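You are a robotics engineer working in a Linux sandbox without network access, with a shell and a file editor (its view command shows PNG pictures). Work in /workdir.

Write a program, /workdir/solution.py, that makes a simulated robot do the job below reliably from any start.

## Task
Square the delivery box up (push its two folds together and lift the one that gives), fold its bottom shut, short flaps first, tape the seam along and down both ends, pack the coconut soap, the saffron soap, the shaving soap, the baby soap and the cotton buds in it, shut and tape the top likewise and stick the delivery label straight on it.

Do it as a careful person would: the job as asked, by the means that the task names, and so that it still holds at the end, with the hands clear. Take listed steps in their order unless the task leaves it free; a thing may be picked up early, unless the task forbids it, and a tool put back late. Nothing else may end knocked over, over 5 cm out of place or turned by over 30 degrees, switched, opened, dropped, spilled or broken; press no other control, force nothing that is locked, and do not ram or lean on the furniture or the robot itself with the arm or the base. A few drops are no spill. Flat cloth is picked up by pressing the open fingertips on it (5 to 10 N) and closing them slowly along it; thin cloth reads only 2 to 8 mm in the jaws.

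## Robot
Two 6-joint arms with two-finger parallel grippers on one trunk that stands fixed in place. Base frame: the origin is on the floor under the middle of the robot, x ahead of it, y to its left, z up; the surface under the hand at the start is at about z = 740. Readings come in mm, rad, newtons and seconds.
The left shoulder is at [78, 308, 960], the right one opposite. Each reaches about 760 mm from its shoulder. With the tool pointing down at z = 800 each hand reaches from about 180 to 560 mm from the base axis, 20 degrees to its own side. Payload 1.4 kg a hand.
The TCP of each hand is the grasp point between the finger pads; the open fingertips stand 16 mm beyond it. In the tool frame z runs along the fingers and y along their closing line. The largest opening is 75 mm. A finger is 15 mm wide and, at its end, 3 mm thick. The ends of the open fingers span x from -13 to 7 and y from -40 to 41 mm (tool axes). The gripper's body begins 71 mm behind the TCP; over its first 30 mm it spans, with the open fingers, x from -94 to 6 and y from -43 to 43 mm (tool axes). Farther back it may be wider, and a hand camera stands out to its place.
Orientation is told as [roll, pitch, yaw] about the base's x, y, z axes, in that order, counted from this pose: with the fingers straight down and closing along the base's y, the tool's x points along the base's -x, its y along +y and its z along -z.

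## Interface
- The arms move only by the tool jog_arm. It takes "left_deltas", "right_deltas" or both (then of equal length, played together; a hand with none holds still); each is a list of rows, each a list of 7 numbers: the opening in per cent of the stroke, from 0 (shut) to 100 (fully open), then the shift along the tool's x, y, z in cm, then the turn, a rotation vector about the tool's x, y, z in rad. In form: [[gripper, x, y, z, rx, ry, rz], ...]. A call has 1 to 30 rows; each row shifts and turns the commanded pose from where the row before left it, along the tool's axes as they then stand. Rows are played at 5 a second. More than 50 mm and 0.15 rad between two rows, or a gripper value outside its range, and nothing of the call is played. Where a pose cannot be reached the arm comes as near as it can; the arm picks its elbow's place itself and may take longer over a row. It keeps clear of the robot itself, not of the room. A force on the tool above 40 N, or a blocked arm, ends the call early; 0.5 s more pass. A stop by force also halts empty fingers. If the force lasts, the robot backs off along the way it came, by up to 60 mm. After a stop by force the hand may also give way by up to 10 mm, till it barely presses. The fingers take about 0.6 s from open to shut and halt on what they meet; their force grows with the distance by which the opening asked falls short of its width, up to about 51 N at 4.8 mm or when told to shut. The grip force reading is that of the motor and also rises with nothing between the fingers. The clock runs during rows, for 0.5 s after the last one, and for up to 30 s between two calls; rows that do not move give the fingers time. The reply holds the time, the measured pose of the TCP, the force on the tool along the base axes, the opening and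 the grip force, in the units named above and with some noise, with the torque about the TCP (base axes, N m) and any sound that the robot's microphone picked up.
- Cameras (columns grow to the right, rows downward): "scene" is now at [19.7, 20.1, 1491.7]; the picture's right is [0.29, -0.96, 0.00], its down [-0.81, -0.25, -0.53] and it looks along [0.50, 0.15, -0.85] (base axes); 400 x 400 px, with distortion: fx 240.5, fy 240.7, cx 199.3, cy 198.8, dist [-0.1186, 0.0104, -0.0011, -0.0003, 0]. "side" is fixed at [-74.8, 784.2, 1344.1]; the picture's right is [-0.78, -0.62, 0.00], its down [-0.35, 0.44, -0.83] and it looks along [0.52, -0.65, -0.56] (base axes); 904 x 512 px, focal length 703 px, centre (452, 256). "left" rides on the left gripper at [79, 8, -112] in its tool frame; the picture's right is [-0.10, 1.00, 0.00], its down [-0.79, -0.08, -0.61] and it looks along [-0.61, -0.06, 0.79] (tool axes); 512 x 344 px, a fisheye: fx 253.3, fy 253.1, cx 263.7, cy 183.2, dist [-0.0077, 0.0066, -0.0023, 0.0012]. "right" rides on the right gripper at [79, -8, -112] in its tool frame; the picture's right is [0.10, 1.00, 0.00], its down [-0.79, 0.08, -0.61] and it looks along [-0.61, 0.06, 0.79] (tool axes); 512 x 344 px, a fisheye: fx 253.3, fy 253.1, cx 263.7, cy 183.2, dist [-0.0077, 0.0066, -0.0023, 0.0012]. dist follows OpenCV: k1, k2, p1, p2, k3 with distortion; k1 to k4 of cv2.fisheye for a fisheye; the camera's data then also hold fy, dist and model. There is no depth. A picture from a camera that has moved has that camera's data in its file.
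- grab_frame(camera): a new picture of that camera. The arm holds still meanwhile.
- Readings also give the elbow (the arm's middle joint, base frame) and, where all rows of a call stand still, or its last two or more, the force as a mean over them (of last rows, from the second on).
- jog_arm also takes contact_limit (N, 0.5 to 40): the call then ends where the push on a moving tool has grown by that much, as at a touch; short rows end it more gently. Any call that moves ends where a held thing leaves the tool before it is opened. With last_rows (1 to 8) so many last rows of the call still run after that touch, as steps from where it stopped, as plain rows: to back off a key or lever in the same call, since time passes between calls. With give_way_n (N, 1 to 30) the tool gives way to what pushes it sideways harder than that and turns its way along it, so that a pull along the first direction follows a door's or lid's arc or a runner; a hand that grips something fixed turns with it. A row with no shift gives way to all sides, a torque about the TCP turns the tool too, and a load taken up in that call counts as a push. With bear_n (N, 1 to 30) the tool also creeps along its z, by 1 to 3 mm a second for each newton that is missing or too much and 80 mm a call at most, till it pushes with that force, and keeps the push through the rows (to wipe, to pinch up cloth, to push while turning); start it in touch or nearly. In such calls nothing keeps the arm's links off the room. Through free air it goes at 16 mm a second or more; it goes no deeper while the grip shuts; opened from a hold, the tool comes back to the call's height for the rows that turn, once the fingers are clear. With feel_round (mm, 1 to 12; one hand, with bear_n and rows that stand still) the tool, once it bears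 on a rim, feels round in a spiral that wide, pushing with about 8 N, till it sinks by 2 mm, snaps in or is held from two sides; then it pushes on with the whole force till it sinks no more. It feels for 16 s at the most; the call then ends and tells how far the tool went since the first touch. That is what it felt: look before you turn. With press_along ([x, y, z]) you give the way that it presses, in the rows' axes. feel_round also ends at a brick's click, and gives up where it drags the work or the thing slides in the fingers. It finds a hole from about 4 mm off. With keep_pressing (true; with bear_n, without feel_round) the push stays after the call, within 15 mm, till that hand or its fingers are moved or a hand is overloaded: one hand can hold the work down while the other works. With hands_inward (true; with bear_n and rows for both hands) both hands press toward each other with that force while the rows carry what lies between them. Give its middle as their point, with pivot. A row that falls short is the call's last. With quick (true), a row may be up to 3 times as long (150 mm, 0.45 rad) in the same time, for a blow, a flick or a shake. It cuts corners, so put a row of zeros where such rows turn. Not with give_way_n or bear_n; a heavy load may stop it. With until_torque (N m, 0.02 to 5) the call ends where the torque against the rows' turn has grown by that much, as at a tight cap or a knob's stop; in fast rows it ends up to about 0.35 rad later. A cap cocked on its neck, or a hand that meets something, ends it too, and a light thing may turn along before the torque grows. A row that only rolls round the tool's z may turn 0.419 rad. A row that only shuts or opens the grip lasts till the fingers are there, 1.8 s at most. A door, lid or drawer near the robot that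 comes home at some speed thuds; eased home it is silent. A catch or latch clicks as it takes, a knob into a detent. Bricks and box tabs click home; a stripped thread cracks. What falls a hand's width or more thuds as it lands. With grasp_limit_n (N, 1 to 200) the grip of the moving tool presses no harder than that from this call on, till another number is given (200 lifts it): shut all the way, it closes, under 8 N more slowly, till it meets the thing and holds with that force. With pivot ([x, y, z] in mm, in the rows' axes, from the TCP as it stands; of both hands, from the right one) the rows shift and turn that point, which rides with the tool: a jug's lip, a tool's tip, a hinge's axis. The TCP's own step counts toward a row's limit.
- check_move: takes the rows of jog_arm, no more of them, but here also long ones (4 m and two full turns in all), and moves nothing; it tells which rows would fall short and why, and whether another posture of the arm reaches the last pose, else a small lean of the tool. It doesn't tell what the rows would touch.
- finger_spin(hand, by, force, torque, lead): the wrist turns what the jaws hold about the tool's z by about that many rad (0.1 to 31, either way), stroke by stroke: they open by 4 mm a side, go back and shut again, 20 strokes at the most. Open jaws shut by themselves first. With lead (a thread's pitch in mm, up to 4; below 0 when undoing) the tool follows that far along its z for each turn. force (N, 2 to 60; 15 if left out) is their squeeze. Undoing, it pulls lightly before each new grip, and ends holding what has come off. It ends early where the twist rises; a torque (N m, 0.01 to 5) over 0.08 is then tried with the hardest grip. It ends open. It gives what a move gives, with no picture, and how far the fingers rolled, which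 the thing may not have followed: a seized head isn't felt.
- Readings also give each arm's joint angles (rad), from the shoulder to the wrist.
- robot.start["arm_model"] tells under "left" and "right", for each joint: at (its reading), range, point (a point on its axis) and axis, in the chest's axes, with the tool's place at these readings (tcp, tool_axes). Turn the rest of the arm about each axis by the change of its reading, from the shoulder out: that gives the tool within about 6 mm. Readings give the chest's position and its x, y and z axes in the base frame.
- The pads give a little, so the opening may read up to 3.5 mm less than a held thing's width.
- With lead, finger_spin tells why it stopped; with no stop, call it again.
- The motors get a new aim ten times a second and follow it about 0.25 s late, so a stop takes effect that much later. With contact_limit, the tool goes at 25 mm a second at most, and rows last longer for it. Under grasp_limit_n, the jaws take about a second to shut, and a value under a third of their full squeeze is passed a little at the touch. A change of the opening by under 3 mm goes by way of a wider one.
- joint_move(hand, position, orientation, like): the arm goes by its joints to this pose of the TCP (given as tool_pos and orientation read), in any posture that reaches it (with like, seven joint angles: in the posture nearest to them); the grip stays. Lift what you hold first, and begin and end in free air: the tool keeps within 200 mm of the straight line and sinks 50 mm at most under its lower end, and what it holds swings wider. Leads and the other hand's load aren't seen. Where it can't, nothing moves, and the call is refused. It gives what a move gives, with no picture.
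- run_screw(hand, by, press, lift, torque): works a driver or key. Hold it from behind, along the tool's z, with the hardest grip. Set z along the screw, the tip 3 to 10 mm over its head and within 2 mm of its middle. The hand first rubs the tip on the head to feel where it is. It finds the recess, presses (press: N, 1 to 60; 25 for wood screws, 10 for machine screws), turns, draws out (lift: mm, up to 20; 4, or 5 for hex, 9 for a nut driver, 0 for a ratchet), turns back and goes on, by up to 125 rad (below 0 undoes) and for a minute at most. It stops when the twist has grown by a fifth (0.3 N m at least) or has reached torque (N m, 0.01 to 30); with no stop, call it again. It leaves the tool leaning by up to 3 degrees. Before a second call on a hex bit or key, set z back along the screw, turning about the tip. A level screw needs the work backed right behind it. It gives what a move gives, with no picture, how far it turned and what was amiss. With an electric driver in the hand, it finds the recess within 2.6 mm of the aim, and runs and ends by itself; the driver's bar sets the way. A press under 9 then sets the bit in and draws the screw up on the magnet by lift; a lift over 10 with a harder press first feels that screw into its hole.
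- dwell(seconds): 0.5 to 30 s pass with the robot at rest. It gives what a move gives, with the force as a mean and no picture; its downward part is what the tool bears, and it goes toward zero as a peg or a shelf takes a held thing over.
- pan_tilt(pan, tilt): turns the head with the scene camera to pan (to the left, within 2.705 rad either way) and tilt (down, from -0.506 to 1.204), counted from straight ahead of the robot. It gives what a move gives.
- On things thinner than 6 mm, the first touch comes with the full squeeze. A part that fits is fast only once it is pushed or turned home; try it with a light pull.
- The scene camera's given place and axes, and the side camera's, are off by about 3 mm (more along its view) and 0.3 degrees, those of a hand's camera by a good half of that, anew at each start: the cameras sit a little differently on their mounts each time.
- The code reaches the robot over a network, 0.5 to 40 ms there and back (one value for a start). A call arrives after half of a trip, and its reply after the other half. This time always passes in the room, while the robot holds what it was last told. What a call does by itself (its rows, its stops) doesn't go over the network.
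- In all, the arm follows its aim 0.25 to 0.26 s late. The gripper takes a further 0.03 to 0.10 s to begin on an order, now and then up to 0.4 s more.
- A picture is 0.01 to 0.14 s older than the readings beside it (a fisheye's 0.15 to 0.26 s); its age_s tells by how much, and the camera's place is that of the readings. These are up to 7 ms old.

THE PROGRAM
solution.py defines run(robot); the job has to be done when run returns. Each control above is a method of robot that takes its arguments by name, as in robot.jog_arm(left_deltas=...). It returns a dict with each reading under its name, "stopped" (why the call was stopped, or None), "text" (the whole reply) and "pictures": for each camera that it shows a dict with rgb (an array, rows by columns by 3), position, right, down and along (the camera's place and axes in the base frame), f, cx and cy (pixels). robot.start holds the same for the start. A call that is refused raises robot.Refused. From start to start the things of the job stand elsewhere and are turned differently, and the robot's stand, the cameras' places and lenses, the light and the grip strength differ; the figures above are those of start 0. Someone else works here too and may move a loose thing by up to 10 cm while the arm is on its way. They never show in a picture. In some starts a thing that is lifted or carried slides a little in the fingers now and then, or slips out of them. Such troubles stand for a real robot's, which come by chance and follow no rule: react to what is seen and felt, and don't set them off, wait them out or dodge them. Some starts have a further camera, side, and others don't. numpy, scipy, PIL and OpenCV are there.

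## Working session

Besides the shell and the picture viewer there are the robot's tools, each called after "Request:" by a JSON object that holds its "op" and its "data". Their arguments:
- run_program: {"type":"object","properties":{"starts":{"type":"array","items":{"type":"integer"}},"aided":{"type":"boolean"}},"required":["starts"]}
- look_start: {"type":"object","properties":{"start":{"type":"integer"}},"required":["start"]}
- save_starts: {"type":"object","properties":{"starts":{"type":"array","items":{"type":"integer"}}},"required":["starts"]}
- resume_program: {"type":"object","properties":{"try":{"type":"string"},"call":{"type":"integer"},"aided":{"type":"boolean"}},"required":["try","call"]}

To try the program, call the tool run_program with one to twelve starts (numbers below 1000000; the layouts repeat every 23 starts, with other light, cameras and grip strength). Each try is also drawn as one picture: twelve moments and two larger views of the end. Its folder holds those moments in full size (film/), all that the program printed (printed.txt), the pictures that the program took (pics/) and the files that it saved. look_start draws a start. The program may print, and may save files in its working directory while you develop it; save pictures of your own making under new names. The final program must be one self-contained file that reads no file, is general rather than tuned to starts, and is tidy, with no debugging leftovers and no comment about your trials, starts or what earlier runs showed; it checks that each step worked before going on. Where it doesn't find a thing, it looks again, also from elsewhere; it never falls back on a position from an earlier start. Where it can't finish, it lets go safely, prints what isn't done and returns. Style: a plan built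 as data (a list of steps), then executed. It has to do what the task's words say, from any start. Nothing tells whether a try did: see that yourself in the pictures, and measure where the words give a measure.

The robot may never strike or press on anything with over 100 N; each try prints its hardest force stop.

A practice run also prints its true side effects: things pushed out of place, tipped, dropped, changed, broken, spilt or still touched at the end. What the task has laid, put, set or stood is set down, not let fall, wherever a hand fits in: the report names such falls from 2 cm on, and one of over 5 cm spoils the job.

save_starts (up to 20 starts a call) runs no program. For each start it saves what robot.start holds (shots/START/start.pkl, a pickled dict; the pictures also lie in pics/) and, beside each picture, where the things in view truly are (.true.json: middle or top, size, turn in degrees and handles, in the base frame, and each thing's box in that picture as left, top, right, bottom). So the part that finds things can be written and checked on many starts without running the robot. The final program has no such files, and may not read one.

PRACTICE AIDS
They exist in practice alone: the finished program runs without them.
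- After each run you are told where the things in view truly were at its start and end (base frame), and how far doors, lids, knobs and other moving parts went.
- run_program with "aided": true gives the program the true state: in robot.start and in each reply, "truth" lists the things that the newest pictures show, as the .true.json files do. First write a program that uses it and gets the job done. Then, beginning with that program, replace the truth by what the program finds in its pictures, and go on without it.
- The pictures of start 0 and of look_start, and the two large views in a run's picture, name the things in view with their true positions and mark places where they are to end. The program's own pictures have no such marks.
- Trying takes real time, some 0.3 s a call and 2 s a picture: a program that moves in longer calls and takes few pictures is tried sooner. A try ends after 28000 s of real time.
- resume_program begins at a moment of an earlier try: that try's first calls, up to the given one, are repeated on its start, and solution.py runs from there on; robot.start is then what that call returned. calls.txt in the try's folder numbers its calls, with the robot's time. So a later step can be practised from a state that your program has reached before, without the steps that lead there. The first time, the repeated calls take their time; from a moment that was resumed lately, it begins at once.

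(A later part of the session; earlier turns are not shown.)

```bash
cd /workdir && cat src/a_geom.py src/b_model.py src/c_body.py
```

```text
import contextlib
import math

import cv2
import numpy as np
from scipy import ndimage
from scipy.spatial.distance import cdist
from scipy.spatial.transform import Rotation

# ----------------------------------------------------------------------------------------------
# Geometry (mm and rad; poses are 4 x 4 matrices in the base frame)
# ----------------------------------------------------------------------------------------------

X, Y, Z = np.eye(3)
DEG = math.pi / 180
TABLE = 740.0
DOWN = np.diag([-1.0, 1.0, -1.0])


def vec(*values):
    return np.array(values, float)


def merit(option):
    return option[0]


def unit(v):
    v = np.asarray(v, float)
    return v / np.linalg.norm(v)


def rot(axis, angle):
    return cv2.Rodrigues(np.asarray(axis, float) * angle)[0]


def rotvec(R):
    return Rotation.from_matrix(R[:3, :3]).as_rotvec()


def pose(p=(0, 0, 0), R=None):
    T = np.eye(4)
    T[:3, 3] = p
    if R is not None:
        T[:3, :3] = R
    return T


def inv(T):
    return pose(-T[:3, :3].T @ T[:3, 3], T[:3, :3].T)


def apply(T, points):
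    return np.asarray(points, float) @ T[:3, :3].T + T[:3, 3]


def shifted(T, by):
    return pose(T[:3, 3] + by, T[:3, :3])


def turn_about(point, axis, angle):
    R = rot(axis, angle)
    return pose(point - R @ point, R)


def blend(A, B, s):
    turn = rotvec(A[:3, :3].T @ B[:3, :3])
    return pose(A[:3, 3] + s * (B[:3, 3] - A[:3, 3]), A[:3, :3] @ rot(turn, s))


def apart(A, B):
    """Distance and angle between two poses."""
    return np.linalg.norm(A[:3, 3] - B[:3, 3]), np.linalg.norm(rotvec(A[:3, :3].T @ B[:3, :3]))


def wrap(angle, period=2 * math.pi):
    return (angle + period / 2) % period - period / 2


def heading(v):
    return math.atan2(v[1], v[0])


def level(angle):
    return vec(math.cos(angle), math.sin(angle), 0)


def flat_pose(x, y, yaw, z=TABLE):
    return pose((x, y, z), rot(Z, yaw))


def tool_axes(fingers, closing):
    """Tool orientation from the fingers' direction and, roughly, their closing line."""
    z = unit(fingers)
    x = unit(np.cross(closing, z))
    return np.column_stack([x, np.cross(z, x), z])


def aimed(yaw, lean, roll=0.0):
    """Tool that leans from straight down toward the heading yaw and is rolled about its fingers."""
    return rot(Z, yaw) @ rot(Y, -lean) @ DOWN @ rot(Z, roll)


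# ----------------------------------------------------------------------------------------------
# Arm kinematics
# ----------------------------------------------------------------------------------------------

SIDE = {"left": 1, "right": -1}
JOINT_AXES = (Z, Y, Y, Y, Z, X)
JOINT_ZERO = vec(0, 0, math.pi / 2, 0, 0, 0)
LINKS = (vec(20, 0, 0), vec(0, 0, 264), vec(245, 0, 60), vec(74, 0, 0), vec(0, 0, 0), vec(166.3, 0, -44))
TOOL_IN_WRIST = np.column_stack([-Z, Y, X])
JOINT_LOW = vec(-2.58, -1.535, 0.035, -1.535, -1.535, -2.059)
JOINT_HIGH = vec(2.58, 2.059, 3.054, 1.535, 1.535, 2.059)


def arm_base(hand):
    return vec(60, 300 * SIDE[hand], 960)


def chain(hand, q):
    """Tool pose, and each joint's point, axis and link orientation."""
    p, R, points, axes, frames = arm_base(hand), np.eye(3), [], [], []
    for axis, angle, link in zip(JOINT_AXES, q - JOINT_ZERO, LINKS):
        points.append(p)
        axes.append(R @ axis)
        R = R @ rot(axis, angle)
        frames.append(R)
        p = p + R @ link
    return pose(p, R @ TOOL_IN_WRIST), np.array(points), np.array(axes), frames


def forward(hand, q):
    return chain(hand, q)[0]


def wrist_radius(postures):
    """How far the wrist stands out from the shoulder's upright axis."""
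    angles = np.cumsum(postures[:, 1:4] - JOINT_ZERO[1:4], axis=1)
    return LINKS[0][0] + np.cos(angles) @ np.array(LINKS)[1:4, 0] + np.sin(angles) @ np.array(LINKS)[1:4, 2]


def inverse(hand, T):
    """Joint angles for a tool pose, and their least margin to a limit (below 0: out of reach)."""
    R = T[:3, :3] @ TOOL_IN_WRIST.T
    wrist = T[:3, 3] - R @ LINKS[5] - arm_base(hand)
    q1 = heading(wrist)
    M = rot(Z, -q1) @ R
    pitch = math.atan2(-M[2, 0], M[0, 0])
    q5 = math.asin(max(-1.0, min(1.0, M[1, 0])))
    q6 = math.atan2(-M[1, 2], M[1, 1])
    out = math.hypot(wrist[0], wrist[1]) - LINKS[0][0] - LINKS[3][0] * math.cos(pitch)
    up = wrist[2] + LINKS[3][0] * math.sin(pitch)
    upper, fore, span = LINKS[1][2], math.hypot(LINKS[2][0], LINKS[2][2]), math.hypot(out, up)
    bend = math.acos(max(-1.0, min(1.0, (span ** 2 - upper ** 2 - fore ** 2) / (2 * upper * fore))))
    q2 = math.atan2(out, up) - math.atan2(fore * math.sin(bend), upper + fore * math.cos(bend))
    q3 = bend + math.atan2(LINKS[2][2], LINKS[2][0])
    q = vec(q1, q2, q3, wrap(pitch - q2 - q3 + math.pi / 2), q5, q6)
    margin = min((q - JOINT_LOW).min(), (JOINT_HIGH - q).min(), (upper + fore - 3 - span) / 100,
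                 (math.hypot(*wrist[:2]) - 80) / 100)
    return q, margin


# ----------------------------------------------------------------------------------------------
# Cameras
# ----------------------------------------------------------------------------------------------

class View:
    """A picture with its lens and its camera's pose."""

    def __init__(self, data):
        self.rgb = np.asarray(data["rgb"])
        self.height, self.width = self.rgb.shape[:2]
        axes = np.column_stack([data["right"], data["down"], data["along"]])
        self.pose = pose(data["position"], Rotation.from_matrix(axes).as_matrix())
        self.focal = vec(data["f"], data.get("fy", data["f"]))
        self.centre = vec(data["cx"], data["cy"])
        self.model = data.get("model", "pinhole")
        self.dist = np.asarray(data.get("dist", np.zeros(5)), float)
        self.hidden = None

    def _distort(self, x, y):
        k1, k2, p1, p2, k3 = self.dist
        r2 = x * x + y * y
        gain = 1 + r2 * (k1 + r2 * (k2 + r2 * k3))
        return (x * gain + 2 * p1 * x * y + p2 * (r2 + 2 * x * x),
                y * gain + p1 * (r2 + 2 * y * y) + 2 * p2 * x * y)

    def _fisheye_gain(self, angle):
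        a2 = angle * angle
        return 1 + a2 * (self.dist[0] + a2 * (self.dist[1] + a2 * (self.dist[2] + a2 * self.dist[3])))

    def pixels(self, local):
        """Pixels of points given in the camera's own frame."""
        x, y, z = local[..., 0], local[..., 1], local[..., 2]
        if self.model == "fisheye":
            r = np.maximum(np.hypot(x, y), 1e-9)
            angle = np.minimum(np.arctan2(r, z), 1.8)
            scale = angle * self._fisheye_gain(angle) / r
            u, v = x * scale, y * scale
        else:
            z = np.maximum(z, 1e-3)
            u, v = self._distort(np.clip(x / z, -3, 3), np.clip(y / z, -3, 3))
        return np.stack([u, v], -1) * self.focal + self.centre

    def project(self, points):
        return self.pixels(apply(inv(self.pose), points))

    def local_rays(self, pixels):
        n = (np.asarray(pixels, float) - self.centre) / self.focal
        u, v = n[..., 0], n[..., 1]
        if self.model == "fisheye":
            r = np.maximum(np.hypot(u, v), 1e-9)
            angle = r
            for _ in range(5):
                angle = r / self._fisheye_gain(angle)
            return np.stack([u / r * np.sin(angle), v / r * np.sin(angle), np.cos(angle)], -1)
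        x, y = u, v
        for _ in range(15):
            du, dv = self._distort(x, y)
            x, y = x + u - du, y + v - dv
        rays = np.stack([x, y, np.ones_like(x)], -1)
        return rays / np.linalg.norm(rays, axis=-1, keepdims=True)

    def rays(self, pixels):
        return self.local_rays(pixels) @ self.pose[:3, :3].T

    def on_level(self, pixels, z):
        """Where the pixels' rays meet the level plane at height z."""
        rays, eye = self.rays(pixels), self.pose[:3, 3]
        return eye + rays * ((z - eye[2]) / np.minimum(rays[..., 2:], -1e-6))

    def usable(self, pixels, border=3):
        u, v = pixels[..., 0], pixels[..., 1]
        ok = (u >= border) & (v >= border) & (u < self.width - 1 - border) & (v < self.height - 1 - border)
        if self.model == "fisheye":
            ok &= np.hypot(u - self.centre[0], v - self.centre[1]) < 1.03 * self.focal[0]
        if self.hidden is not None:
            ok &= ~self.hidden[np.where(ok, v, 0).astype(int), np.where(ok, u, 0).astype(int)]
        return ok
from a_geom import *

# ----------------------------------------------------------------------------------------------
# Shapes made of blocks: a block is a pair of its middle's pose and its half sizes
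# ----------------------------------------------------------------------------------------------

CARD = 3.6
LENGTH, WIDTH = 200.0, 140.0
HALF_HEIGHT = {"front": 50.6, "right": 47.0, "back": 50.6, "left": 47.0}
FLAP = 71.3
WALLS = ("front", "right", "back", "left")
BOTTOM, TOP = 1, -1
FLAPS = [(wall, end) for wall in WALLS for end in (BOTTOM, TOP)]
FLAT = 2.2 * DEG


def block(T, low, high):
    low, high = vec(*low), vec(*high)
    return T @ pose((low + high) / 2), np.abs(high - low) / 2


def placed(T, blocks):
    return [(T @ middle, half) for middle, half in blocks]


def disc(T, radius, low, high):
    side = radius * math.tan(math.pi / 12)
    return [block(T @ pose(R=rot(Z, k * math.pi / 6)), (-radius, -side, low), (radius, side, high)) for k in range(6)]


def lattice(blocks, spacing=15.0):
    """Points that fill the blocks."""
    return np.vstack([apply(T, np.stack(np.meshgrid(*[np.linspace(-h, h, int(2 * h / spacing) + 2) for h in half]), -1))
                     .reshape(-1, 3) for T, half in blocks])


def wall_frames(corner):
    """Each wall's inner face (x along it, y inward, z toward the bottom) about the box's middle."""
    along, across = X * LENGTH / 2, level(corner) * WIDTH / 2
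    return {"front": pose(-across), "right": pose(along, rot(Z, corner)),
            "back": pose(across, rot(Z, math.pi)), "left": pose(-along, rot(Z, corner + math.pi))}


def carton(T, corner=90 * DEG, flaps=None):
    """Blocks of the box at pose T; flaps maps (wall, end) to the inward fold."""
    blocks = {}
    for name, frame in wall_frames(corner).items():
        half, high = (LENGTH if name in ("front", "back") else WIDTH) / 2, HALF_HEIGHT[name]
        blocks[name] = block(T @ frame, (-half - 1, -CARD, -high), (half + 1, 0, high))
        for end in (BOTTOM, TOP):
            fold = (flaps or {}).get((name, end), 0.0)
            hinge = T @ frame @ pose((0, -CARD / 2, end * high), rot(X, -end * fold))
            blocks[name, end] = block(hinge, (2.3 - half, -CARD / 2, 0), (half - 2.3, CARD / 2, end * FLAP))
    return blocks


def ray_depths(blocks, eye, rays):
    """How far along each ray the nearest block is met (infinite where none is)."""
    nearest = np.full(rays.shape[:-1], np.inf)
    for T, half in blocks:
        origin = (eye - T[:3, 3]) @ T[:3, :3]
        slope = 1 / (rays @ T[:3, :3] + 1e-12)
        a, b = (-half - origin) * slope, (half - origin) * slope
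        enter, leave = np.minimum(a, b).max(-1), np.maximum(a, b).min(-1)
        nearest = np.where((enter < leave) & (enter > 0) & (enter < nearest), enter, nearest)
    return nearest


def sample(image, pixels):
    """The image's values at fractional pixels, for an array of any shape."""
    flat = pixels.reshape(-1, 2).astype(np.float32)
    count = len(flat)
    flat = np.pad(flat, ((0, 1000 - count % 1000), (0, 0))).reshape(-1, 1000, 2)
    values = cv2.remap(image, flat, None, cv2.INTER_LINEAR, borderMode=cv2.BORDER_REPLICATE)
    return values.reshape((-1,) + image.shape[2:])[:count].reshape(pixels.shape[:-1] + image.shape[2:])


class Outline:
    """Points on the visible rims of a shape, each tied to its block, with outward normals in the picture."""

    def __init__(self, view, blocks, screens=(), spacing=7.0):
        eye, owner, local, tangent = view.pose[:3, 3], [], [], []
        for index, (T, half) in enumerate(blocks):
            seen = (eye - T[:3, 3]) @ T[:3, :3]
            for a, b, c in ((0, 1, 2), (1, 2, 0), (2, 0, 1)):
                count = int(2 * half[a] / spacing)
                for sb, sc in ((1, 1), (1, -1), (-1, 1), (-1, -1)):
                    if count and (sb * seen[b] > half[b]) != (sc * seen[c] > half[c]):
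                        points = np.zeros((count, 3))
                        points[:, a] = (np.arange(count) + 0.5) * 2 / count - 1
                        points[:, b], points[:, c] = sb, sc
                        owner += [index] * count
                        local += list(points)
                        tangent += [T[:3, a]] * count
        self.owner, self.local = np.array(owner, int), np.reshape(local, (-1, 3))
        points = self.points(blocks)
        self.pixels = view.project(points)
        along = view.project(points + np.reshape(tangent, (-1, 3))) - self.pixels
        scale = np.linalg.norm(along, axis=1)
        self.normals = np.column_stack([along[:, 1], -along[:, 0]]) / np.maximum(scale, 1e-9)[:, None]
        inward = view.project(self.points(blocks, 0.99)) - self.pixels
        self.normals *= np.where((inward * self.normals).sum(1) > 0, -1, 1)[:, None]
        depth = np.linalg.norm(points - eye, axis=1)
        free = ray_depths(list(blocks) + list(screens), eye, (points - eye) / depth[:, None]) > depth - 0.5
        self.behind = ray_depths(blocks, eye, view.rays(self.pixels + 1.0 * self.normals)) - depth
        self.outer = np.isinf(self.behind)
        for out in (2.5, 4.0, 6.0):
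            self.outer &= np.isinf(ray_depths(blocks, eye, view.rays(self.pixels + out * self.normals)))
        self.keep(free & view.usable(self.pixels) & (scale * spacing > 1.0))

    def points(self, blocks, shrink=1.0):
        poses, halves = np.array([b[0] for b in blocks])[self.owner], np.array([b[1] for b in blocks])[self.owner]
        return np.einsum("nij,nj->ni", poses[:, :3, :3], self.local * halves * shrink) + poses[:, :3, 3]

    def keep(self, chosen):
        for name in ("owner", "local", "pixels", "normals", "behind", "outer"):
            setattr(self, name, getattr(self, name)[chosen])
        return self
from b_model import *

# ----------------------------------------------------------------------------------------------
# The arm as a set of balls, for keeping clear of things
# ----------------------------------------------------------------------------------------------


def beads(start, end, count):
    return np.linspace(start, end, count)


ARM_BALLS = {
    1: beads((0, 0, 60, 42), (0, 0, 264, 46), 5),
    2: beads((30, 0, 55, 42), (215, 0, 60, 34), 6),
    3: np.array([(0, 14, 0, 36), (0, -14, 0, 36), (35, 0, 55, 32), (74, 0, 48, 32), (74, 0, 72, 31),
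                 *[(*(vec(74, 0) + 16 * level(k * 60 * DEG)[:2]), 89, 15) for k in range(6)]]),
}
HAND_BALLS = np.vstack([
    beads((-44, 0, -118, 35), (-44, 0, -175, 36), 3),
    *[beads((x, -31, -86, 16), (x, 31, -86, 16), 4) for x in (-81, -56, -32, -7)],
    beads((0, 0, -130, 8), (64, 0, -124, 9), 5), (85, 8, -120, 17), (85, -8, -120, 17),
])
FINGER_BALLS = np.vstack([
    (-4, 0, 13, 3), (4, 0, 13, 3), (3, 1, 5, 4), (-7, 1, 5, 4), beads((2, 2, -4, 5), (-12, 2, -4, 5), 2),
    beads((1, 3, -15, 6), (-18, 3, -15, 6), 3), beads((0, 5, -28, 7), (-28, 5, -28, 7), 3),
    beads((-2, 8, -42, 9), (-41, 8, -42, 9), 3), beads((-5, 14, -59, 13), (-78, 14, -64, 13), 4),
])


def turns(axis, angles):
    K = np.cross(np.eye(3), axis)
    return np.eye(3) + np.sin(angles)[:, None, None] * K + (1 - np.cos(angles))[:, None, None] * (K @ K)


def hand_balls(gap, carried=None):
    """Balls of the gripper in the tool frame, the fingers first."""
    finger = FINGER_BALLS + (0, gap / 2, 0, 0)
    return np.vstack([finger, finger * (1, -1, 1, 1), HAND_BALLS] + ([] if carried is None else [carried]))


def arm_balls(hand, postures, tool_balls):
    """Centres (posture, ball, 3) and radii of the tool's and the links' balls."""
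    angles = np.atleast_2d(postures) - JOINT_ZERO
    p, R = np.tile(arm_base(hand), (len(angles), 1)), np.eye(3)
    centres = []
    for joint, (axis, link) in enumerate(zip(JOINT_AXES, LINKS)):
        R = R @ turns(axis, angles[:, joint])
        if joint in ARM_BALLS:
            centres.append(p[:, None] + ARM_BALLS[joint][:, :3] @ R.transpose(0, 2, 1))
        p = p + R @ link
    centres.insert(0, p[:, None] + tool_balls[:, :3] @ (R @ TOOL_IN_WRIST).transpose(0, 2, 1))
    return np.concatenate(centres, 1), np.concatenate([tool_balls[:, 3]] + [b[:, 3] for b in ARM_BALLS.values()])


def shoulder_distance(hand, elbows, points):
    """Distance from each posture's points to the arm's own shoulder and upper arm."""
    foot = arm_base(hand) - 20 * Z
    ways, along = points - foot, (elbows - foot)[:, None]
    share = np.clip((ways * along).sum(-1, keepdims=True) / (along ** 2).sum(-1, keepdims=True), 0, 1)
    return np.linalg.norm(ways - share * along, axis=-1) - 62


def block_distance(blocks, points):
    """Signed distance from each point to the nearest block."""
    nearest = np.full(points.shape[:-1], np.inf)
    for T, half in blocks:
        out = np.abs((points - T[:3, 3]) @ T[:3, :3]) - half
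        beyond = np.maximum(out, 0)
        distance = np.sqrt(np.einsum("...i,...i", beyond, beyond))
        inside = np.maximum(np.maximum(out[..., 0], out[..., 1]), out[..., 2])
        nearest = np.minimum(nearest, distance + np.minimum(inside, 0))
    return nearest
```

```bash
cd /workdir && cat src/d_rig.py
```

```text
from c_body import *

# ----------------------------------------------------------------------------------------------
# Moving the soft arms
# ----------------------------------------------------------------------------------------------

TIP = vec(0, 0, 16)
STROKE = 75.0
SOFTNESS = 1 / vec(90, 90, 90, 10, 10, 9)
UNREAD_FLEX = vec(0.11, 0.11, 0.11, 0.035, 0.035, 0.035)
FRICTION = vec(0.6, 0.6, 0.6, 0.06, 0.06, 0.06)
MOST_TRIM = vec(9, 9, 9, 3, 3, 2)
TALLEST = 185.0
FIXED = {
    "table": [block(np.eye(4), (0, -1500, 500), (1500, 1500, TABLE))],
    "trunk": [block(np.eye(4), (-75, -440, 790), (173, 440, 868)), block(np.eye(4), (-90, -50, 890), (15, 50, 1560))],
}


class Trouble(Exception):
    """A step did not go as it should."""


class Stopped(Trouble):
    """A move ended early."""


class Aim:
    """Where the tool is truly to be, and the force with which its point `at` is to push there."""

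    trim = np.zeros(6)

    def __init__(self, T, push=(0, 0, 0), at=TIP, trim=trim):
        self.pose, self.push, self.at, self.trim = T, np.asarray(push, float), at, trim

    def toward(self, other, s):
        return Aim(blend(self.pose, other.pose, s), self.push + s * (other.push - self.push),
                   other.at if other.push.any() else self.at, self.trim + s * (other.trim - self.trim))


def tip_at(point, R, push=(0, 0, 0)):
    return Aim(pose(point, R) @ pose(-TIP), push)


def droop(posture):
    """How far the hand's own weight bends the wrist beyond what its motors read."""
    pitch = posture[1] + posture[2] + posture[3] - math.pi / 2
    sideways = math.sin(pitch) * math.sin(posture[4])
    return vec(0, 0, 0, 0.42 * math.tanh(3 * math.cos(pitch)), -0.27 * math.tanh(3 * sideways), 0) * DEG


class Arm:
    """One arm: its errors, its load and what it was last told."""

    def __init__(self, hand, reply):
        self.hand = hand
        self.zeros, self.stand, self.camera_seat = np.zeros(6), np.eye(4), np.eye(4)
        self.weight, self.weight_at, self.carried = 0.0, np.zeros(3), None
        self.read(reply)
        self.command, self.opening, self.aim = self.reading, self.gap, Aim(self.reading)

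    def read(self, reply):
        turn = Rotation.from_euler("xyz", reply[self.hand + "_orientation"]).as_matrix()
        self.reading = pose(reply[self.hand + "_tool_pos"], turn @ DOWN)
        self.gap = min(STROKE, max(0.0, reply[self.hand + "_finger_gap"]))
        self.angles = [float(angle) for angle in reply[self.hand + "_joint angles"]]

    def carry(self, weight=0.0, at=(0, 0, 0), balls=None):
        self.weight, self.weight_at, self.carried = weight, vec(*at), balls

    def body(self, postures, gap=None, bare=False):
        balls = hand_balls(max(self.gap, self.opening) if gap is None else gap, None if bare else self.carried)
        centres, radii = arm_balls(self.hand, postures, balls)
        return apply(self.stand, centres), radii

    def posture_for(self, T):
        posture, margin = inverse(self.hand, inv(self.stand) @ T)
        return posture - droop(posture), margin

    def pose_for(self, posture):
        return self.stand @ forward(self.hand, posture + droop(posture))

    def lag(self):
        return inverse(self.hand, self.command)[0] - inverse(self.hand, self.reading)[0]

    def posture(self):
        return inverse(self.hand, self.reading)[0] + self.zeros - UNREAD_FLEX * self.lag()

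    def tool(self):
        return self.pose_for(self.posture())

    def tip(self):
        return apply(self.tool(), TIP)

    def shortfall(self):
        return apply(self.aim.pose, TIP) - self.tip()

    def levers(self, posture, at):
        """Joint torques for each newton along the base axes at a point of the tool."""
        T, points, axes, _ = chain(self.hand, posture)
        return np.cross(axes, apply(T, at) - points) / 1000

    def order(self, aim):
        """The command that brings the tool to the aim."""
        posture, margin = self.posture_for(aim.pose)
        if margin < -0.03:
            raise Trouble(f"the {self.hand} hand cannot reach {aim.pose[:3, 3].round()}")
        torque = aim.trim.copy()
        if aim.push.any():
            torque += self.levers(posture, aim.at) @ aim.push
        if self.weight:
            torque += self.levers(posture, self.weight_at)[:, 2] * self.weight
        told = posture - self.zeros + SOFTNESS * (1 + UNREAD_FLEX) * torque
        return forward(self.hand, np.clip(told, COMMAND_LOW, COMMAND_HIGH))

    def torques(self):
        """What the joints bear beyond the load, from how far they give way."""
        return self.lag() / SOFTNESS - self.levers(self.posture(), self.weight_at)[:, 2] * self.weight

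    def push(self, at=TIP, along=None):
        """The likeliest force with which the tool pushes, mainly along a direction where one is known."""
        spread = 900 * np.eye(3) if along is None else 900 * np.outer(along, along) + 0.5 * np.eye(3)
        levers = self.levers(self.posture(), at)
        return spread @ levers.T @ np.linalg.solve(levers @ spread @ levers.T + np.diag(FRICTION ** 2), self.torques())

    def trimmed(self, aim):
        """The aim, with the torques added that now hold the tool off its course."""
        trim, pressing = self.torques(), aim if aim.push.any() else self.aim
        if pressing.push.any():
            along = unit(pressing.push)
            trim = trim - self.levers(self.posture(), pressing.at) @ along * (self.push(pressing.at, along) @ along)
        return Aim(aim.pose, aim.push, aim.at, trim / max(1, np.abs(trim / MOST_TRIM).max()))


COMMAND_LOW = np.maximum(JOINT_LOW + 0.004, vec(-9, -9, 0.3, -9, -9, -9))
COMMAND_HIGH = JOINT_HIGH - 0.004


class Rig:
    """The robot, with moves that keep clear of the known things."""

    def __init__(self, robot):
        self.robot = robot
        self.arms = {hand: Arm(hand, robot.start) for hand in SIDE}
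        self.things = dict(FIXED)
        self.ground = None
        self.random = np.random.default_rng(0)

    def call(self, control, **arguments):
        reply = getattr(self.robot, control)(**arguments)
        if "t" in reply:
            for arm in self.arms.values():
                arm.read(reply)
        return reply

    def wait(self, seconds):
        self.call("dwell", seconds=seconds)

    def play(self, tracks, **options):
        """Plays, for each hand, a list of (aim, command) pairs, one to a row."""
        count = max(len(track) for track in tracks.values())
        for first in range(0, count, 30):
            rows = {}
            for hand, track in tracks.items():
                arm, rows[hand + "_deltas"] = self.arms[hand], []
                for index in range(first, min(count, first + 30)):
                    arm.aim, command = track[min(index, len(track) - 1)]
                    change, arm.command = inv(arm.command) @ command, command
                    row = np.r_[100 * arm.opening / STROKE, change[:3, 3] / 10, rotvec(change)]
                    rows[hand + "_deltas"].append(row.tolist())
            reply = self.call("jog_arm", **rows, **options)
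            if reply["stopped"] or "out of reach" in reply["text"]:
                for hand in tracks:
                    self._stay(hand)
                raise Stopped(reply["stopped"] or "a hand could not go all the way")

    def _stay(self, hand):
        """Makes the measured pose the commanded one, so that the next rows start from a known pose."""
        arm = self.arms[hand]
        arm.command = arm.reading
        turn = Rotation.from_matrix(arm.reading[:3, :3] @ DOWN).as_euler("xyz")
        with contextlib.suppress(self.robot.Refused):
            self.call("joint_move", hand=hand, position=arm.reading[:3, 3].tolist(), orientation=turn.tolist(), like=arm.angles)
        arm.aim = Aim(arm.tool())

    def follow(self, step=10.0, turn=0.1, **ways):
        """Both hands go straight from aim to aim, in step with each other."""
        ways = {hand: [a if isinstance(a, Aim) else Aim(a) for a in (way if isinstance(way, list) else [way])]
                for hand, way in ways.items()}
        tracks = {hand: [(self.arms[hand].aim, self.arms[hand].command)] for hand in ways}
        for index in range(max(len(way) for way in ways.values())):
            legs = {hand: (tracks[hand][-1][0], way[min(index, len(way) - 1)]) for hand, way in ways.items()}
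            rows = 1.0
            for hand, (start, end) in legs.items():
                far, wide = apart(start.pose, end.pose)
                told_far, told_wide = apart(tracks[hand][-1][1], self.arms[hand].order(end))
                rows = max(rows, far / step, wide / turn, told_far / max(step, 15), told_wide / 0.12)
            rows = math.ceil(rows - 0.05)
            for row in range(1, rows + 1):
                self._add_row(tracks, {hand: start.toward(end, row / rows) for hand, (start, end) in legs.items()})
        self.play({hand: track[1:] for hand, track in tracks.items()})

    def feel(self, step=6.0, **aims):
        """One short move that makes up for whatever held the hands back before it."""
        aims = {hand: aim if isinstance(aim, Aim) else Aim(aim) for hand, aim in aims.items()}
        self.follow(step, **{hand: self.arms[hand].trimmed(aim) for hand, aim in aims.items()})

    def arrive(self, step=8.0, within=1.2, **aims):
        """Goes straight to the aims, and makes up for the joints' friction till the fingertips are there."""
        self.follow(step, **aims)
        for _ in range(2):
            if any(np.linalg.norm(self.arms[hand].shortfall()) > within for hand in aims):
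                self.feel(**aims)

    def _add_row(self, tracks, aims):
        orders = {hand: (tracks[hand][-1][1], self.arms[hand].order(aim)) for hand, aim in aims.items()}
        parts = int(max((vec(*apart(*pair)) / (48, 0.145)).max() for pair in orders.values())) + 1
        for hand, (before, after) in orders.items():
            tracks[hand] += [(aims[hand], blend(before, after, (part + 1) / parts)) for part in range(parts)]

    def open_to(self, **gaps):
        """Sets the openings that the fingers take on during the next move."""
        for hand, gap in gaps.items():
            self.arms[hand].opening = gap

    def grip(self, limit=None, **gaps):
        self.open_to(**gaps)
        options = {} if limit is None else {"grasp_limit_n": limit}
        self.play({hand: [(self.arms[hand].aim, self.arms[hand].command)] for hand in gaps}, **options)

    def blocks(self, without=()):
        return [b for name, blocks in self.things.items() if name not in without for b in blocks]

    def clutter(self, points):
        """Distance to the things that are not the job's; till the bench is mapped, they may stand anywhere."""
        return self.ground.clutter(points) if self.ground else points[..., 2] - (TABLE + TALLEST)

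    def other(self, hand):
        return self.arms["left" if hand == "right" else "right"]

    def room(self, hand, postures, blocks, beside=None, gap=None, touched=()):
        """Clearance of each ball in each posture; the fingers alone may meet the touched blocks."""
        centres, radii = self.arms[hand].body(postures, gap)
        room = np.minimum(block_distance(blocks, centres), self.clutter(centres))
        links = sum(len(balls) for balls in ARM_BALLS.values())
        room[:, :-links] = np.minimum(room[:, :-links], shoulder_distance(hand, centres[:, 4 - links], centres[:, :-links]))
        if touched:
            rest = slice(2 * len(FINGER_BALLS), None)
            room[:, rest] = np.minimum(room[:, rest], block_distance(touched, centres[:, rest]) + 10)
        if beside is not None:
            distances = cdist(centres.reshape(-1, 3), beside[0].reshape(-1, 3)) - beside[1]
            room = np.minimum(room, distances.min(1).reshape(room.shape) - 10)
        return room - radii

    def ease(self, hand, poses, blocks, gap=None, beside=None, floor=-np.inf, touched=()):
        """How comfortably the poses are reached: the least of clearance (mm) and joint margin (0.01 rad)."""
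        postures, worst = [], np.inf
        for T in poses:
            posture, margin = self.arms[hand].posture_for(T.pose if isinstance(T, Aim) else T)
            postures.append(posture)
            worst = min(worst, 100 * margin, 500 * margin - 4)
            if worst <= floor:
                return worst
        return min(worst, self.room(hand, np.array(postures), blocks, beside, gap, touched).min())

    def route(self, hand, goal, beside, margin=18.0):
        """Postures that lead to the goal clear of everything."""
        arm, blocks = self.arms[hand], self.blocks()
        ends = np.array([arm.posture_for(arm.aim.pose)[0], goal])
        end_room, end_centres = self.room(hand, ends, blocks, beside), arm.body(ends)[0]

        def free(a, b):
            postures = np.linspace(a, b, int(np.abs((b - a) * JOINT_SWEEP).sum() / 14) + 2)
            for some in (postures[2::5], postures):
                if len(some):
                    gone = np.linalg.norm(arm.body(some)[0][:, None] - end_centres, axis=-1)
                    needed = np.minimum(margin, (end_room - 3 + 0.12 * gone).min(1))
                    if wrist_radius(some).min() < 70 or (self.room(hand, some, blocks, beside) < needed).any():
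                        return False
            return True

        path = self._search(*ends, free)
        if path is None:
            raise Trouble(f"no free way for the {hand} arm")
        for _ in range(25 if len(path) > 2 else 0):
            first, last = sorted(self.random.uniform(0, len(path) - 1, 2))
            a, b = (path[int(s)] + s % 1 * (path[int(s) + 1] - path[int(s)]) for s in (first, last))
            if int(first) < int(last) and free(a, b):
                path = path[:int(first) + 1] + [a, b] + path[int(last) + 1:]
        return path

    def _search(self, start, goal, free):
        """Grows a tree of postures from either end till the two join."""
        if free(start, goal):
            return [start, goal]
        trees = [[[start]], [[goal]]]
        for attempt in range(1500):
            tree, facing = trees[attempt % 2], trees[1 - attempt % 2]
            spread = vec(0.4, 0.5, 0.5, 0.6, 0.5, 0.6) * self.random.uniform(0.2, 1 + attempt / 300)
            target = start + self.random.uniform() * (goal - start) + spread * self.random.normal(size=6)
            target = np.clip(target, COMMAND_LOW + 0.12, COMMAND_HIGH - 0.12)
            branch = min(tree, key=lambda path: np.linalg.norm((path[-1] - target) * JOINT_SWEEP))
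            far = np.linalg.norm((branch[-1] - target) * JOINT_SWEEP)
            target = branch[-1] + (target - branch[-1]) * min(1, self.random.uniform(40, 250) / far)
            if free(branch[-1], target):
                tree.append(branch + [target])
                nearest = min(facing, key=lambda path: np.linalg.norm((path[-1] - target) * JOINT_SWEEP))
                if free(target, nearest[-1]):
                    return (tree[-1] + nearest[::-1])[::1 - 2 * (attempt % 2)]
        return None

    def travel(self, step=40.0, **goals):
        """Takes the hands to their goals through free air, both at once where their ways are apart."""
        standing = {hand: arm.posture() for hand, arm in self.arms.items()}
        paths = {}
        for hand, goal in goals.items():
            arm, other = self.arms[hand], self.other(hand)
            posture, margin = arm.posture_for(goal.pose if isinstance(goal, Aim) else goal)
            if margin < -0.03:
                raise Trouble(f"the {hand} hand cannot reach its goal")
            paths[hand] = self._paced(arm, self.route(hand, posture, other.body(standing[other.hand])), step)
            standing[hand] = posture
        groups = [[hand] for hand in paths]
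        if len(paths) == 2:
            rows = np.arange(max(len(path) for path in paths.values()))
            (a, ra), (b, rb) = (self.arms[h].body(p[np.minimum(rows, len(p) - 1)]) for h, p in paths.items())
            if min((cdist(p, q) - ra[:, None] - rb).min() for p, q in zip(a, b)) > 50:
                groups = [list(paths)]
        for group in groups:
            self.follow(48, 0.145, **{hand: [self.arms[hand].pose_for(q) for q in paths[hand]] for hand in group})

    @staticmethod
    def _paced(arm, path, step):
        """One posture for each row along the path, with a gentle start and end."""
        fine = np.vstack([np.linspace(a, b, 12, endpoint=False) for a, b in zip(path, path[1:])] + [path[-1]])
        poses = [arm.pose_for(q) for q in fine]
        costs = [max(vec(*apart(a, b)) / (step, 0.12 * step / 40)) for a, b in zip(poses, poses[1:])]
        costs = np.r_[0, np.cumsum(np.maximum(costs, np.abs(np.diff(fine, axis=0)).max(1) / 0.2))]
        speeds = np.r_[0.5, np.ones(math.ceil(max(0, costs[-1] - 1.4))), 0.6, 0.3]
        marks = np.cumsum(speeds) / speeds.sum() * costs[-1]
        return np.column_stack([np.interp(marks, costs, joint) for joint in fine.T])


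JOINT_SWEEP = vec(450, 450, 400, 250, 180, 100)


def best_choice(score, low, high, seeds=(), tries=400, enough=np.inf):
    """The values between low and high that score best: a random search that narrows round the leaders."""
    random, low, high = np.random.default_rng(0), vec(*low), vec(*high)
    leaders = []
    for attempt in range(tries):
        if attempt < len(seeds):
            values = np.clip(seeds[attempt], low, high)
        elif attempt < tries // 4:
            values = random.uniform(low, high)
        else:
            left = 1 - attempt / tries
            parent = leaders[int(random.uniform() * left * len(leaders))][1]
            spread = (high - low) * (0.03 + 0.25 * left) * random.uniform(0.2, 1)
            values = np.clip(parent + spread * random.normal(size=len(low)) * (random.uniform(size=len(low)) < 0.6), low, high)
        floor = leaders[-1][0] if len(leaders) == 8 else -np.inf
        leaders = sorted(leaders + [(score(values, floor), values)], key=lambda leader: -leader[0])[:8]
        if leaders[0][0] >= enough:
            break
    return leaders[0]
```

```bash
cd /workdir && cat src/e_sight.py src/f_things.py
```

```text
from d_rig import *

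# ----------------------------------------------------------------------------------------------
# Finding shapes in pictures
# ----------------------------------------------------------------------------------------------

# Ranges of warmth, greenness and lightness (logarithmic), counted from the bench's own colour.
COLOURS = {
    "bench": ((-0.07, 0.065), (-0.04, 0.04), (-0.85, 0.4)),
    "card": ((0.42, 1.5), (-0.03, 0.22), (-1.5, 0.5)),
    "white": ((0.13, 0.42), (-0.045, 0.05), (-0.35, 1.2)),
    "red": ((0.55, 2.0), (-0.8, -0.1), (-1.5, 0.4)),
    "charcoal": ((0.055, 0.28), (-0.045, 0.045), (-1.7, -0.27)),
    "blue": ((-0.5, -0.075), (-0.04, 0.07), (-0.9, 0.7)),
    "green": ((-0.12, 0.4), (0.17, 0.7), (-1.2, 0.4)),
}
SOFT_EDGE = vec(0.05, 0.03, 0.14)
CAMERA_MOUNT = {hand: pose((79, 8 * s, -112), tool_axes((-0.61, -0.06 * s, 0.79), (-0.79, -0.08 * s, -0.61)))
                for hand, s in SIDE.items()}


class Sight(View):
    """A view with its colours, and with the parts that the robot itself hides."""

    def __init__(self, data, rig, camera, bench=None):
        super().__init__(data)
        self.camera, self.likenesses = camera, {}
        if camera in SIDE:
            arm = rig.arms[camera]
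            self.angles, self.mount = arm.posture() - arm.zeros, inv(arm.reading) @ self.pose
            self.pose = arm.tool() @ self.mount @ arm.camera_seat
        self.grid = np.dstack(np.meshgrid(np.arange(1.5, self.width, 4), np.arange(1.5, self.height, 4)))
        eye, rays = self.pose[:3, 3], self.rays(self.grid)
        palms = [block(arm.tool(), (-94, -46, -100), (6, 46, -61)) for arm in rig.arms.values()]
        hidden = np.isfinite(ray_depths(FIXED["trunk"] + palms, eye, rays))
        for hand, arm in rig.arms.items():
            centres, radii = arm.body(arm.posture(), arm.gap, bare=True)
            ways = centres[0] - eye
            square = (ways ** 2).sum(1) - (radii + (2 if hand == camera else 8)) ** 2
            seen = np.linalg.norm(ways, axis=1) > 55
            hidden |= (rays @ ways[seen].T > np.sqrt(square[seen])).any(-1)
        self.hidden = self._full_size(hidden)
        light = np.log(cv2.GaussianBlur(self.rgb.astype(np.float32), (0, 0), 0.8) + 10)
        red, green, blue = light[..., 0], light[..., 1], light[..., 2]
        tints = np.dstack([red - blue, green - (red + blue) / 2, light.mean(2)])
        ahead = np.abs(self.on_level(self.grid, TABLE)[..., :2] - (520, 100)) < (330, 520)
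        self.bench = self._bench_colour(sample(tints, self.grid)[ahead.all(-1) & self.usable(self.grid)], bench)
        self.tints = tints - self.bench.astype(np.float32)

    @staticmethod
    def _bench_colour(tints, known):
        """The commonest colour among the bluest pixels, or near the colour known from before."""
        colour = np.median(tints[tints[:, 0] <= np.percentile(tints[:, 0], 20)], 0) if known is None else known
        for _ in range(4):
            near = (np.abs(tints - colour) < (0.1, 0.06, 0.45)).all(1)
            if near.sum() > 150:
                colour = np.median(tints[near], 0)
        return colour

    def _full_size(self, coarse):
        return cv2.resize(coarse.astype(np.float32), (self.width, self.height)) > 0.1

    def covered(self, blocks):
        return self._full_size(np.isfinite(ray_depths(blocks, self.pose[:3, 3], self.rays(self.grid))))

    def likeness(self, colour):
        """How much each pixel looks like the colour, from 0 to 1."""
        if colour not in self.likenesses:
            low, high = np.transpose(COLOURS[colour])
            depth = np.minimum(self.tints - low, high - self.tints) / SOFT_EDGE
            self.likenesses[colour] = np.clip(depth.min(-1) + 0.5, 0, 1).astype(np.float32)
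        return self.likenesses[colour]

    def edges(self, outline, colour, reach):
        """Keeps the outline's points that have an edge of the colour within reach, and moves them onto it."""
        steps = np.arange(-reach - 3, reach + 3.01, 0.25)
        pixels = outline.pixels[:, None] + steps[:, None] * outline.normals[:, None]
        slope = ndimage.gaussian_filter1d(sample(self.rgb.astype(np.float32), pixels), 3, axis=1, order=1)
        like = ndimage.uniform_filter1d(sample(self.likeness(colour), pixels), 7, axis=1)
        usable = self.usable(pixels)
        strength = (np.linalg.norm(slope[:, 12:-12], axis=-1) * (like[:, 2:-22] - 0.7 * like[:, 22:-2])
                    * usable[:, :-24] * usable[:, 24:])
        best = strength.argmax(1)
        outline.pixels = pixels[np.arange(len(best)), best + 12]
        return outline.keep((strength.max(1, initial=0) > 0.6) & (best > 0) & (best < strength.shape[1] - 1))


def settle(views, shape, values, spread, colour, screens=(), reaches=(6, 3, 2), cameras=None):
    """The values that lay the shape's outline on the edges seen, and the share of the outline that lies on one."""
    start = values = np.array(values, float)
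    for reach in reaches:
        for view, T in zip(views, cameras(values) if cameras else ()):
            view.pose = T
        outlines = [Outline(view, shape(values), screens) for view in views]
        total = sum(outline.outer.sum() for outline in outlines)
        outlines = [view.edges(o.keep(o.outer), colour, reach) for view, o in zip(views, outlines)]

        def misses(scaled):
            trial = start + scaled * spread
            blocks, poses = shape(trial), cameras(trial) if cameras else [view.pose for view in views]
            return np.concatenate([((view.pixels(apply(inv(T), o.points(blocks))) - o.pixels) * o.normals).sum(1)
                                   for view, T, o in zip(views, poses, outlines)])

        scaled = robust_fit(misses, (values - start) / spread, reach / 4)
        values = start + scaled * spread
    for view, T in zip(views, cameras(values) if cameras else ()):
        view.pose = T
    return values, (np.abs(misses(scaled)) < 1.5).sum() / max(total, 12)


def robust_fit(misses, scaled, scale, rounds=3):
    """Least squares that heed far misses little and keep the scaled values near zero."""
    for _ in range(rounds):
        now = misses(scaled)
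        slopes = np.column_stack([(misses(scaled + 1e-3 * step) - now) / 1e-3 for step in np.eye(len(scaled))])
        change = np.zeros(len(scaled))
        for width in (4, 2, 1, 1, 1):
            weighted = slopes.T / (1 + ((now + slopes @ change) / (width * scale)) ** 2)
            change = -np.linalg.solve(weighted @ slopes + np.eye(len(scaled)), weighted @ now + scaled)
        scaled = scaled + change
    return scaled


def contrast(views, blocks, colour, screens=(), shifts=np.zeros((1, 3))):
    """For each shift of the shape, how much more of the colour lies just inside its outline than just outside."""
    total, count = np.zeros(len(shifts)), np.zeros(len(shifts))
    for view in views:
        outline = Outline(view, blocks, screens, 10.0)
        outline.keep(outline.outer)
        points = outline.points(blocks)
        pixels = view.project(points + shifts[:, None])
        width = np.maximum(5 * view.focal[0] / np.linalg.norm(points - view.pose[:3, 3], axis=1), 2)[:, None]
        inside, outside = pixels - width * outline.normals, pixels + width * outline.normals
        seen, like = view.usable(inside) & view.usable(outside), view.likeness(colour)
        total += ((sample(like, inside) - 0.7 * sample(like, outside)) * seen).sum(1)
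        count += seen.sum(1)
    return total / (np.maximum(count, 0.6 * count.max()) + 3)


def rim_share(views, part, screens):
    """The share of a block's visible rim that lies on lines in the pictures."""
    shown = []
    for view in views:
        outline = Outline(view, [part], screens, 6.0)
        across = sample(view.tints[..., 2], outline.pixels[:, None] + np.arange(-2, 2.1)[:, None] * outline.normals[:, None])
        shown += list(np.minimum(1, np.ptp(across, axis=1) / 0.15))
    return sum(shown) / (len(shown) + 20)


def search(views, shape, seeds, colour, screens=(), within=18, step=6):
    """The best of the seeds (x, y and further values of the shape) when each may shift within so many mm."""
    offsets = np.arange(-within, within + 1, step)
    shifts = np.array([(x, y, 0) for x in offsets for y in offsets], float)
    best = -np.inf, None
    for seed in seeds:
        scores = contrast(views, shape(seed), colour, screens, shifts)
        if scores.max() > best[0]:
            best = scores.max(), np.r_[seed[:2] + shifts[scores.argmax(), :2], seed[2:]]
    return best


CELL = 5.0
FLOOR = np.dstack(np.meshgrid(np.arange(80, 1000, CELL), np.arange(-650, 800, CELL), [TABLE], indexing="ij"))


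def patches(views, colour, height, size, count, where):
    """The places on the bench where the views agree most that a patch of the colour lies at this height."""
    total, seen = np.zeros(FLOOR.shape[:2]), 0.3
    for view in views:
        pixels = view.project(FLOOR + Z * height)
        usable = view.usable(pixels)
        total, seen = total + sample(view.likeness(colour), pixels) * usable, seen + usable
    share = (total / seen) ** 2 * where
    narrow, wide = (ndimage.gaussian_filter(share, width / CELL, mode="constant") for width in (size / 3, size))
    share = narrow - 1.4 * wide
    peaks = (share == ndimage.maximum_filter(share, int(size / CELL) | 1)) & (share > 0)
    return FLOOR[peaks][np.argsort(-share[peaks])[:count], :2]


def swing_onto(view, blocks, colour):
    """Points of the outline and the pixels where they show, for a camera that may be turned by some degrees."""
    outline = Outline(view, blocks, spacing=14.0)
    outline.keep(outline.outer)
    angles = np.arange(-7, 7.1, 0.8) * DEG
    swings = Rotation.from_rotvec([(a, b, c) for a in angles for b in angles for c in angles[1::3]]).as_matrix()
    like = cv2.GaussianBlur(view.likeness(colour), (0, 0), 2)
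    inside, outside = (sample(like, view.pixels(view.local_rays(outline.pixels + out * outline.normals) @ swings))
                       for out in (-4, 4))
    return outline.points(blocks), view.pixels(view.local_rays(outline.pixels) @ swings[(inside - outside).sum(1).argmax()])


def calibrate(arm, views, blocks):
    """Finds the arm's joint zeros, its stand and its camera's seat from that camera's views of the flat box."""
    usual = np.r_[vec(0, 1.3, -0.45, 0, 0, 0) * DEG, 0, 0, 0, 0, -DEG, np.zeros(6)]
    spread = np.r_[vec(0.6, 0.5, 0.5, 3, 2, 4) * DEG, 12, 8, 4, vec(0.4, 0.4) * DEG, 1, 1, 2, np.full(3, 0.2 * DEG)] / 3
    base = pose(arm_base(arm.hand))

    def cameras(values):
        arm.zeros, arm.stand = values[:6], base @ pose(values[6:9], rot((*values[9:11], 0), 1)) @ inv(base)
        arm.camera_seat = pose(values[11:14], rot(values[14:], 1))
        return [arm.pose_for(view.angles + arm.zeros) @ view.mount @ arm.camera_seat for view in views]

    rough = [swing_onto(view, blocks, "card") for view in views]

    def misses(scaled):
        return np.concatenate([(view.pixels(apply(inv(T), points)) - pixels).ravel() / 50
                               for view, T, (points, pixels) in zip(views, cameras(usual + scaled * spread), rough)])

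    values = usual + robust_fit(misses, np.zeros(len(usual)), 0.1) * spread
    return settle(views, lambda _: blocks, values, spread, "card", reaches=(14, 9, 6, 4, 3, 2.5), cameras=cameras)[1]
from e_sight import *

# ----------------------------------------------------------------------------------------------
# The things of the job, and the bench round them
# ----------------------------------------------------------------------------------------------

HERE = np.eye(4)
LYING = pose((0, 0, 6.3), np.column_stack([-Y, Z, -X]))
GOODS = {
    "coconut soap": ("white", (76, 30, 52)),
    "saffron soap": ("red", (76, 30, 52)),
    "shaving soap": ("charcoal", (56, 34, 40)),
    "baby soap": ("blue", (70, 28, 48)),
    "cotton buds": ("green", (80, 36, 44)),
}
LABEL = [block(HERE, (-45, -29, -0.1), (45, 29, 0.1))]
LABEL_ON_FEEDER = pose((0, 0, 75))
GUN_LYING = pose((0, 0, 29))
GUN_RED = [block(HERE, (-151, -27.5, -14), (-20, -7.5, 14.5))] + disc(pose((38, 8, 0)), 36.5, 24.5, 25.5)
GUN_SOLID = [block(HERE, (-152, -29, -15), (-19, -6, 15)), block(HERE, (-17, -32, -29), (93, 38, 27)),
             block(HERE, (8, -47, -29), (68, 63, 27)), block(HERE, (90, -63, -29), (154, -15, 27))]


class Kind:
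    """A thing that stands on the bench: what shows of it in its colour, and what it fills."""

    def __init__(self, colour, seen, yaws, solid=None, patch=None, size=None):
        self.colour, self.seen, self.yaws, self.solid = colour, seen, yaws, solid or seen
        self.patch = seen[0][0][:3, 3] if patch is None else vec(*patch)
        self.size = size or seen[0][1][:2].sum()

    def shape(self, values):
        return placed(flat_pose(*values), self.seen)

    def refine(self, views, T, screens=(), reaches=(6, 3, 2)):
        """The pose near T that fits the views, and how well it does (0 to 1)."""
        start = (*T[:2, 3], heading(T[:3, 0]))
        values, share = settle(views, self.shape, start, vec(10, 10, 0.2), self.colour, screens, reaches)
        return flat_pose(*values), (share + contrast(views, self.shape(values), self.colour, screens)[0]) / 2

    def find(self, views, screens=(), where=True, count=6):
        """The pose that fits the views best of all on the given part of the bench, and how well it does."""
        results = [(HERE, 0.0)]
        for place in patches(views, self.colour, self.patch[2], self.size, count, where):
            seeing = nearest_views(views, vec(*place, TABLE + self.patch[2]), screens)[:4] or views[:1]
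            seeds = [np.r_[place - (rot(Z, yaw * DEG) @ self.patch)[:2], yaw * DEG] for yaw in self.yaws]
            _, values = search(seeing[:3], self.shape, seeds, self.colour, screens, 6 * max(5, round(self.size / 20)))
            T, score = self.refine(seeing, flat_pose(*values), screens)
            if nearest_views(seeing, apply(T, self.patch), screens):
                results.append((T, score))
            if results[-1][1] > 0.72:
                break
        return max(results, key=lambda result: result[1])


def nearest_views(views, point, screens):
    """The views that show the point, the nearest first."""
    def distance(view):
        way = point - view.pose[:3, 3]
        far = np.linalg.norm(way)
        shown = view.usable(view.project(point), 25) and ray_depths(screens, view.pose[:3, 3], way / far) > far
        return far if shown else np.inf

    return sorted((view for view in views if distance(view) < np.inf), key=distance)


def packet(colour, size, base=0.0):
    return Kind(colour, [(pose((0, 0, base + size[2] / 2)), vec(*size) / 2)], range(0, 180, 15))


BOARD_FACE = block(pose(R=rot(Y, 31 * DEG)), (0, -210, 0), (3, 210, 300))
BOARD_HEM = block(pose(R=rot(Y, 31 * DEG)), (0, -210, 0), (3, 210, 110))
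FEEDER = [block(HERE, (-12, -60, 0), (97, 60, 75)), block(HERE, (-21, -50, 69), (-12, 50, 75))]
KINDS = {
    "box": Kind("card", list(carton(LYING, FLAT).values()), range(-42, 43, 6),
                [block(HERE, (-122, -171, 0), (122, 171, 13))], (0, 0, 10), 200),
    "board": Kind("white", [BOARD_HEM], range(-15, 16, 3), [BOARD_FACE, block(HERE, (15, -210, 0), (170, 210, 6))], size=420),
    "feeder": Kind("white", placed(LABEL_ON_FEEDER, LABEL), range(-48, 49, 8), FEEDER + placed(LABEL_ON_FEEDER, LABEL)),
    "gun": Kind("red", placed(GUN_LYING, GUN_RED), range(-130, -20, 6), placed(GUN_LYING, GUN_SOLID), (38, 8, 54), 72),
    "label": Kind("white", LABEL, range(0, 180, 10)),
    **{name: packet(*looks) for name, looks in GOODS.items()},
}


class Ground:
    """The bench's extent, and the distance to whatever stands on it besides the known things."""

    LOW, BROAD = 45.0, 19.0

    def __init__(self, views):
        self.bare = np.zeros(FLOOR.shape[:2], bool)
        for view in views:
            bench = ndimage.binary_opening(view.likeness("bench") > 0.5, np.ones((3, 3))).astype(np.float32)
            self.bare |= self._seen(view) & (sample(bench, view.project(FLOOR)) > 0.9)
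        labels, _ = ndimage.label(ndimage.binary_dilation(ndimage.binary_opening(self.bare, np.ones((5, 5))), iterations=4))
        cells = FLOOR[self.bare & (labels == np.bincount(labels[labels > 0]).argmax())][:, :2]
        frame = flat_pose(0, 0, wrap(cv2.minAreaRect(cells.astype(np.float32))[2] * DEG, math.pi / 2))
        low, high = np.percentile(cells @ frame[:2, :2], (0.3, 99.7), axis=0)
        self.bench = block(frame, (*low, -500), (*high, 500))
        self.beyond = [block(frame, (low[0], low[1] - 900, 0), (high[0], low[1] - 25, 50)),
                       block(frame, (high[0] + 10, -1500, 0), (high[0] + 300, 1500, 900))]
        self.distances = None

    @staticmethod
    def _seen(view):
        steep = np.linalg.norm(FLOOR - view.pose[:3, 3], axis=-1) < 2.4 * (view.pose[2, 3] - TABLE)
        return steep & view.usable(view.project(FLOOR))

    def map_clutter(self, views, known):
        """Whatever covers the bench is taken to be low, or tall where its foot is broad."""
        covered = np.zeros(FLOOR.shape[:2], bool)
        for view in views:
            behind = view.covered([(T, half + 7) for T, half in known]).astype(np.float32)
            covered |= self._seen(view) & (sample(behind, view.project(FLOOR)) < 0.5)
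        covered &= ~self.bare & (self.inside(FLOOR) > 14) & (block_distance(known, FLOOR) > 8)
        depth = CELL * ndimage.distance_transform_edt(ndimage.binary_opening(covered, np.ones((2, 2))))
        self.top = np.select([depth > self.BROAD, depth > 0], [TALLEST, self.LOW], -1.0)
        filled = ndimage.maximum_filter(self.top, 2)[::2, ::2, None] >= np.arange(0, 320, 10.0)
        self.distances = np.minimum(10 * ndimage.distance_transform_edt(~filled), 500) - 5

    def clutter(self, points):
        index = np.moveaxis(points - FLOOR[0, 0], -1, 0) / 10
        return ndimage.map_coordinates(self.distances, index, order=1, mode="nearest")

    def inside(self, points):
        return -block_distance([self.bench], points)
```

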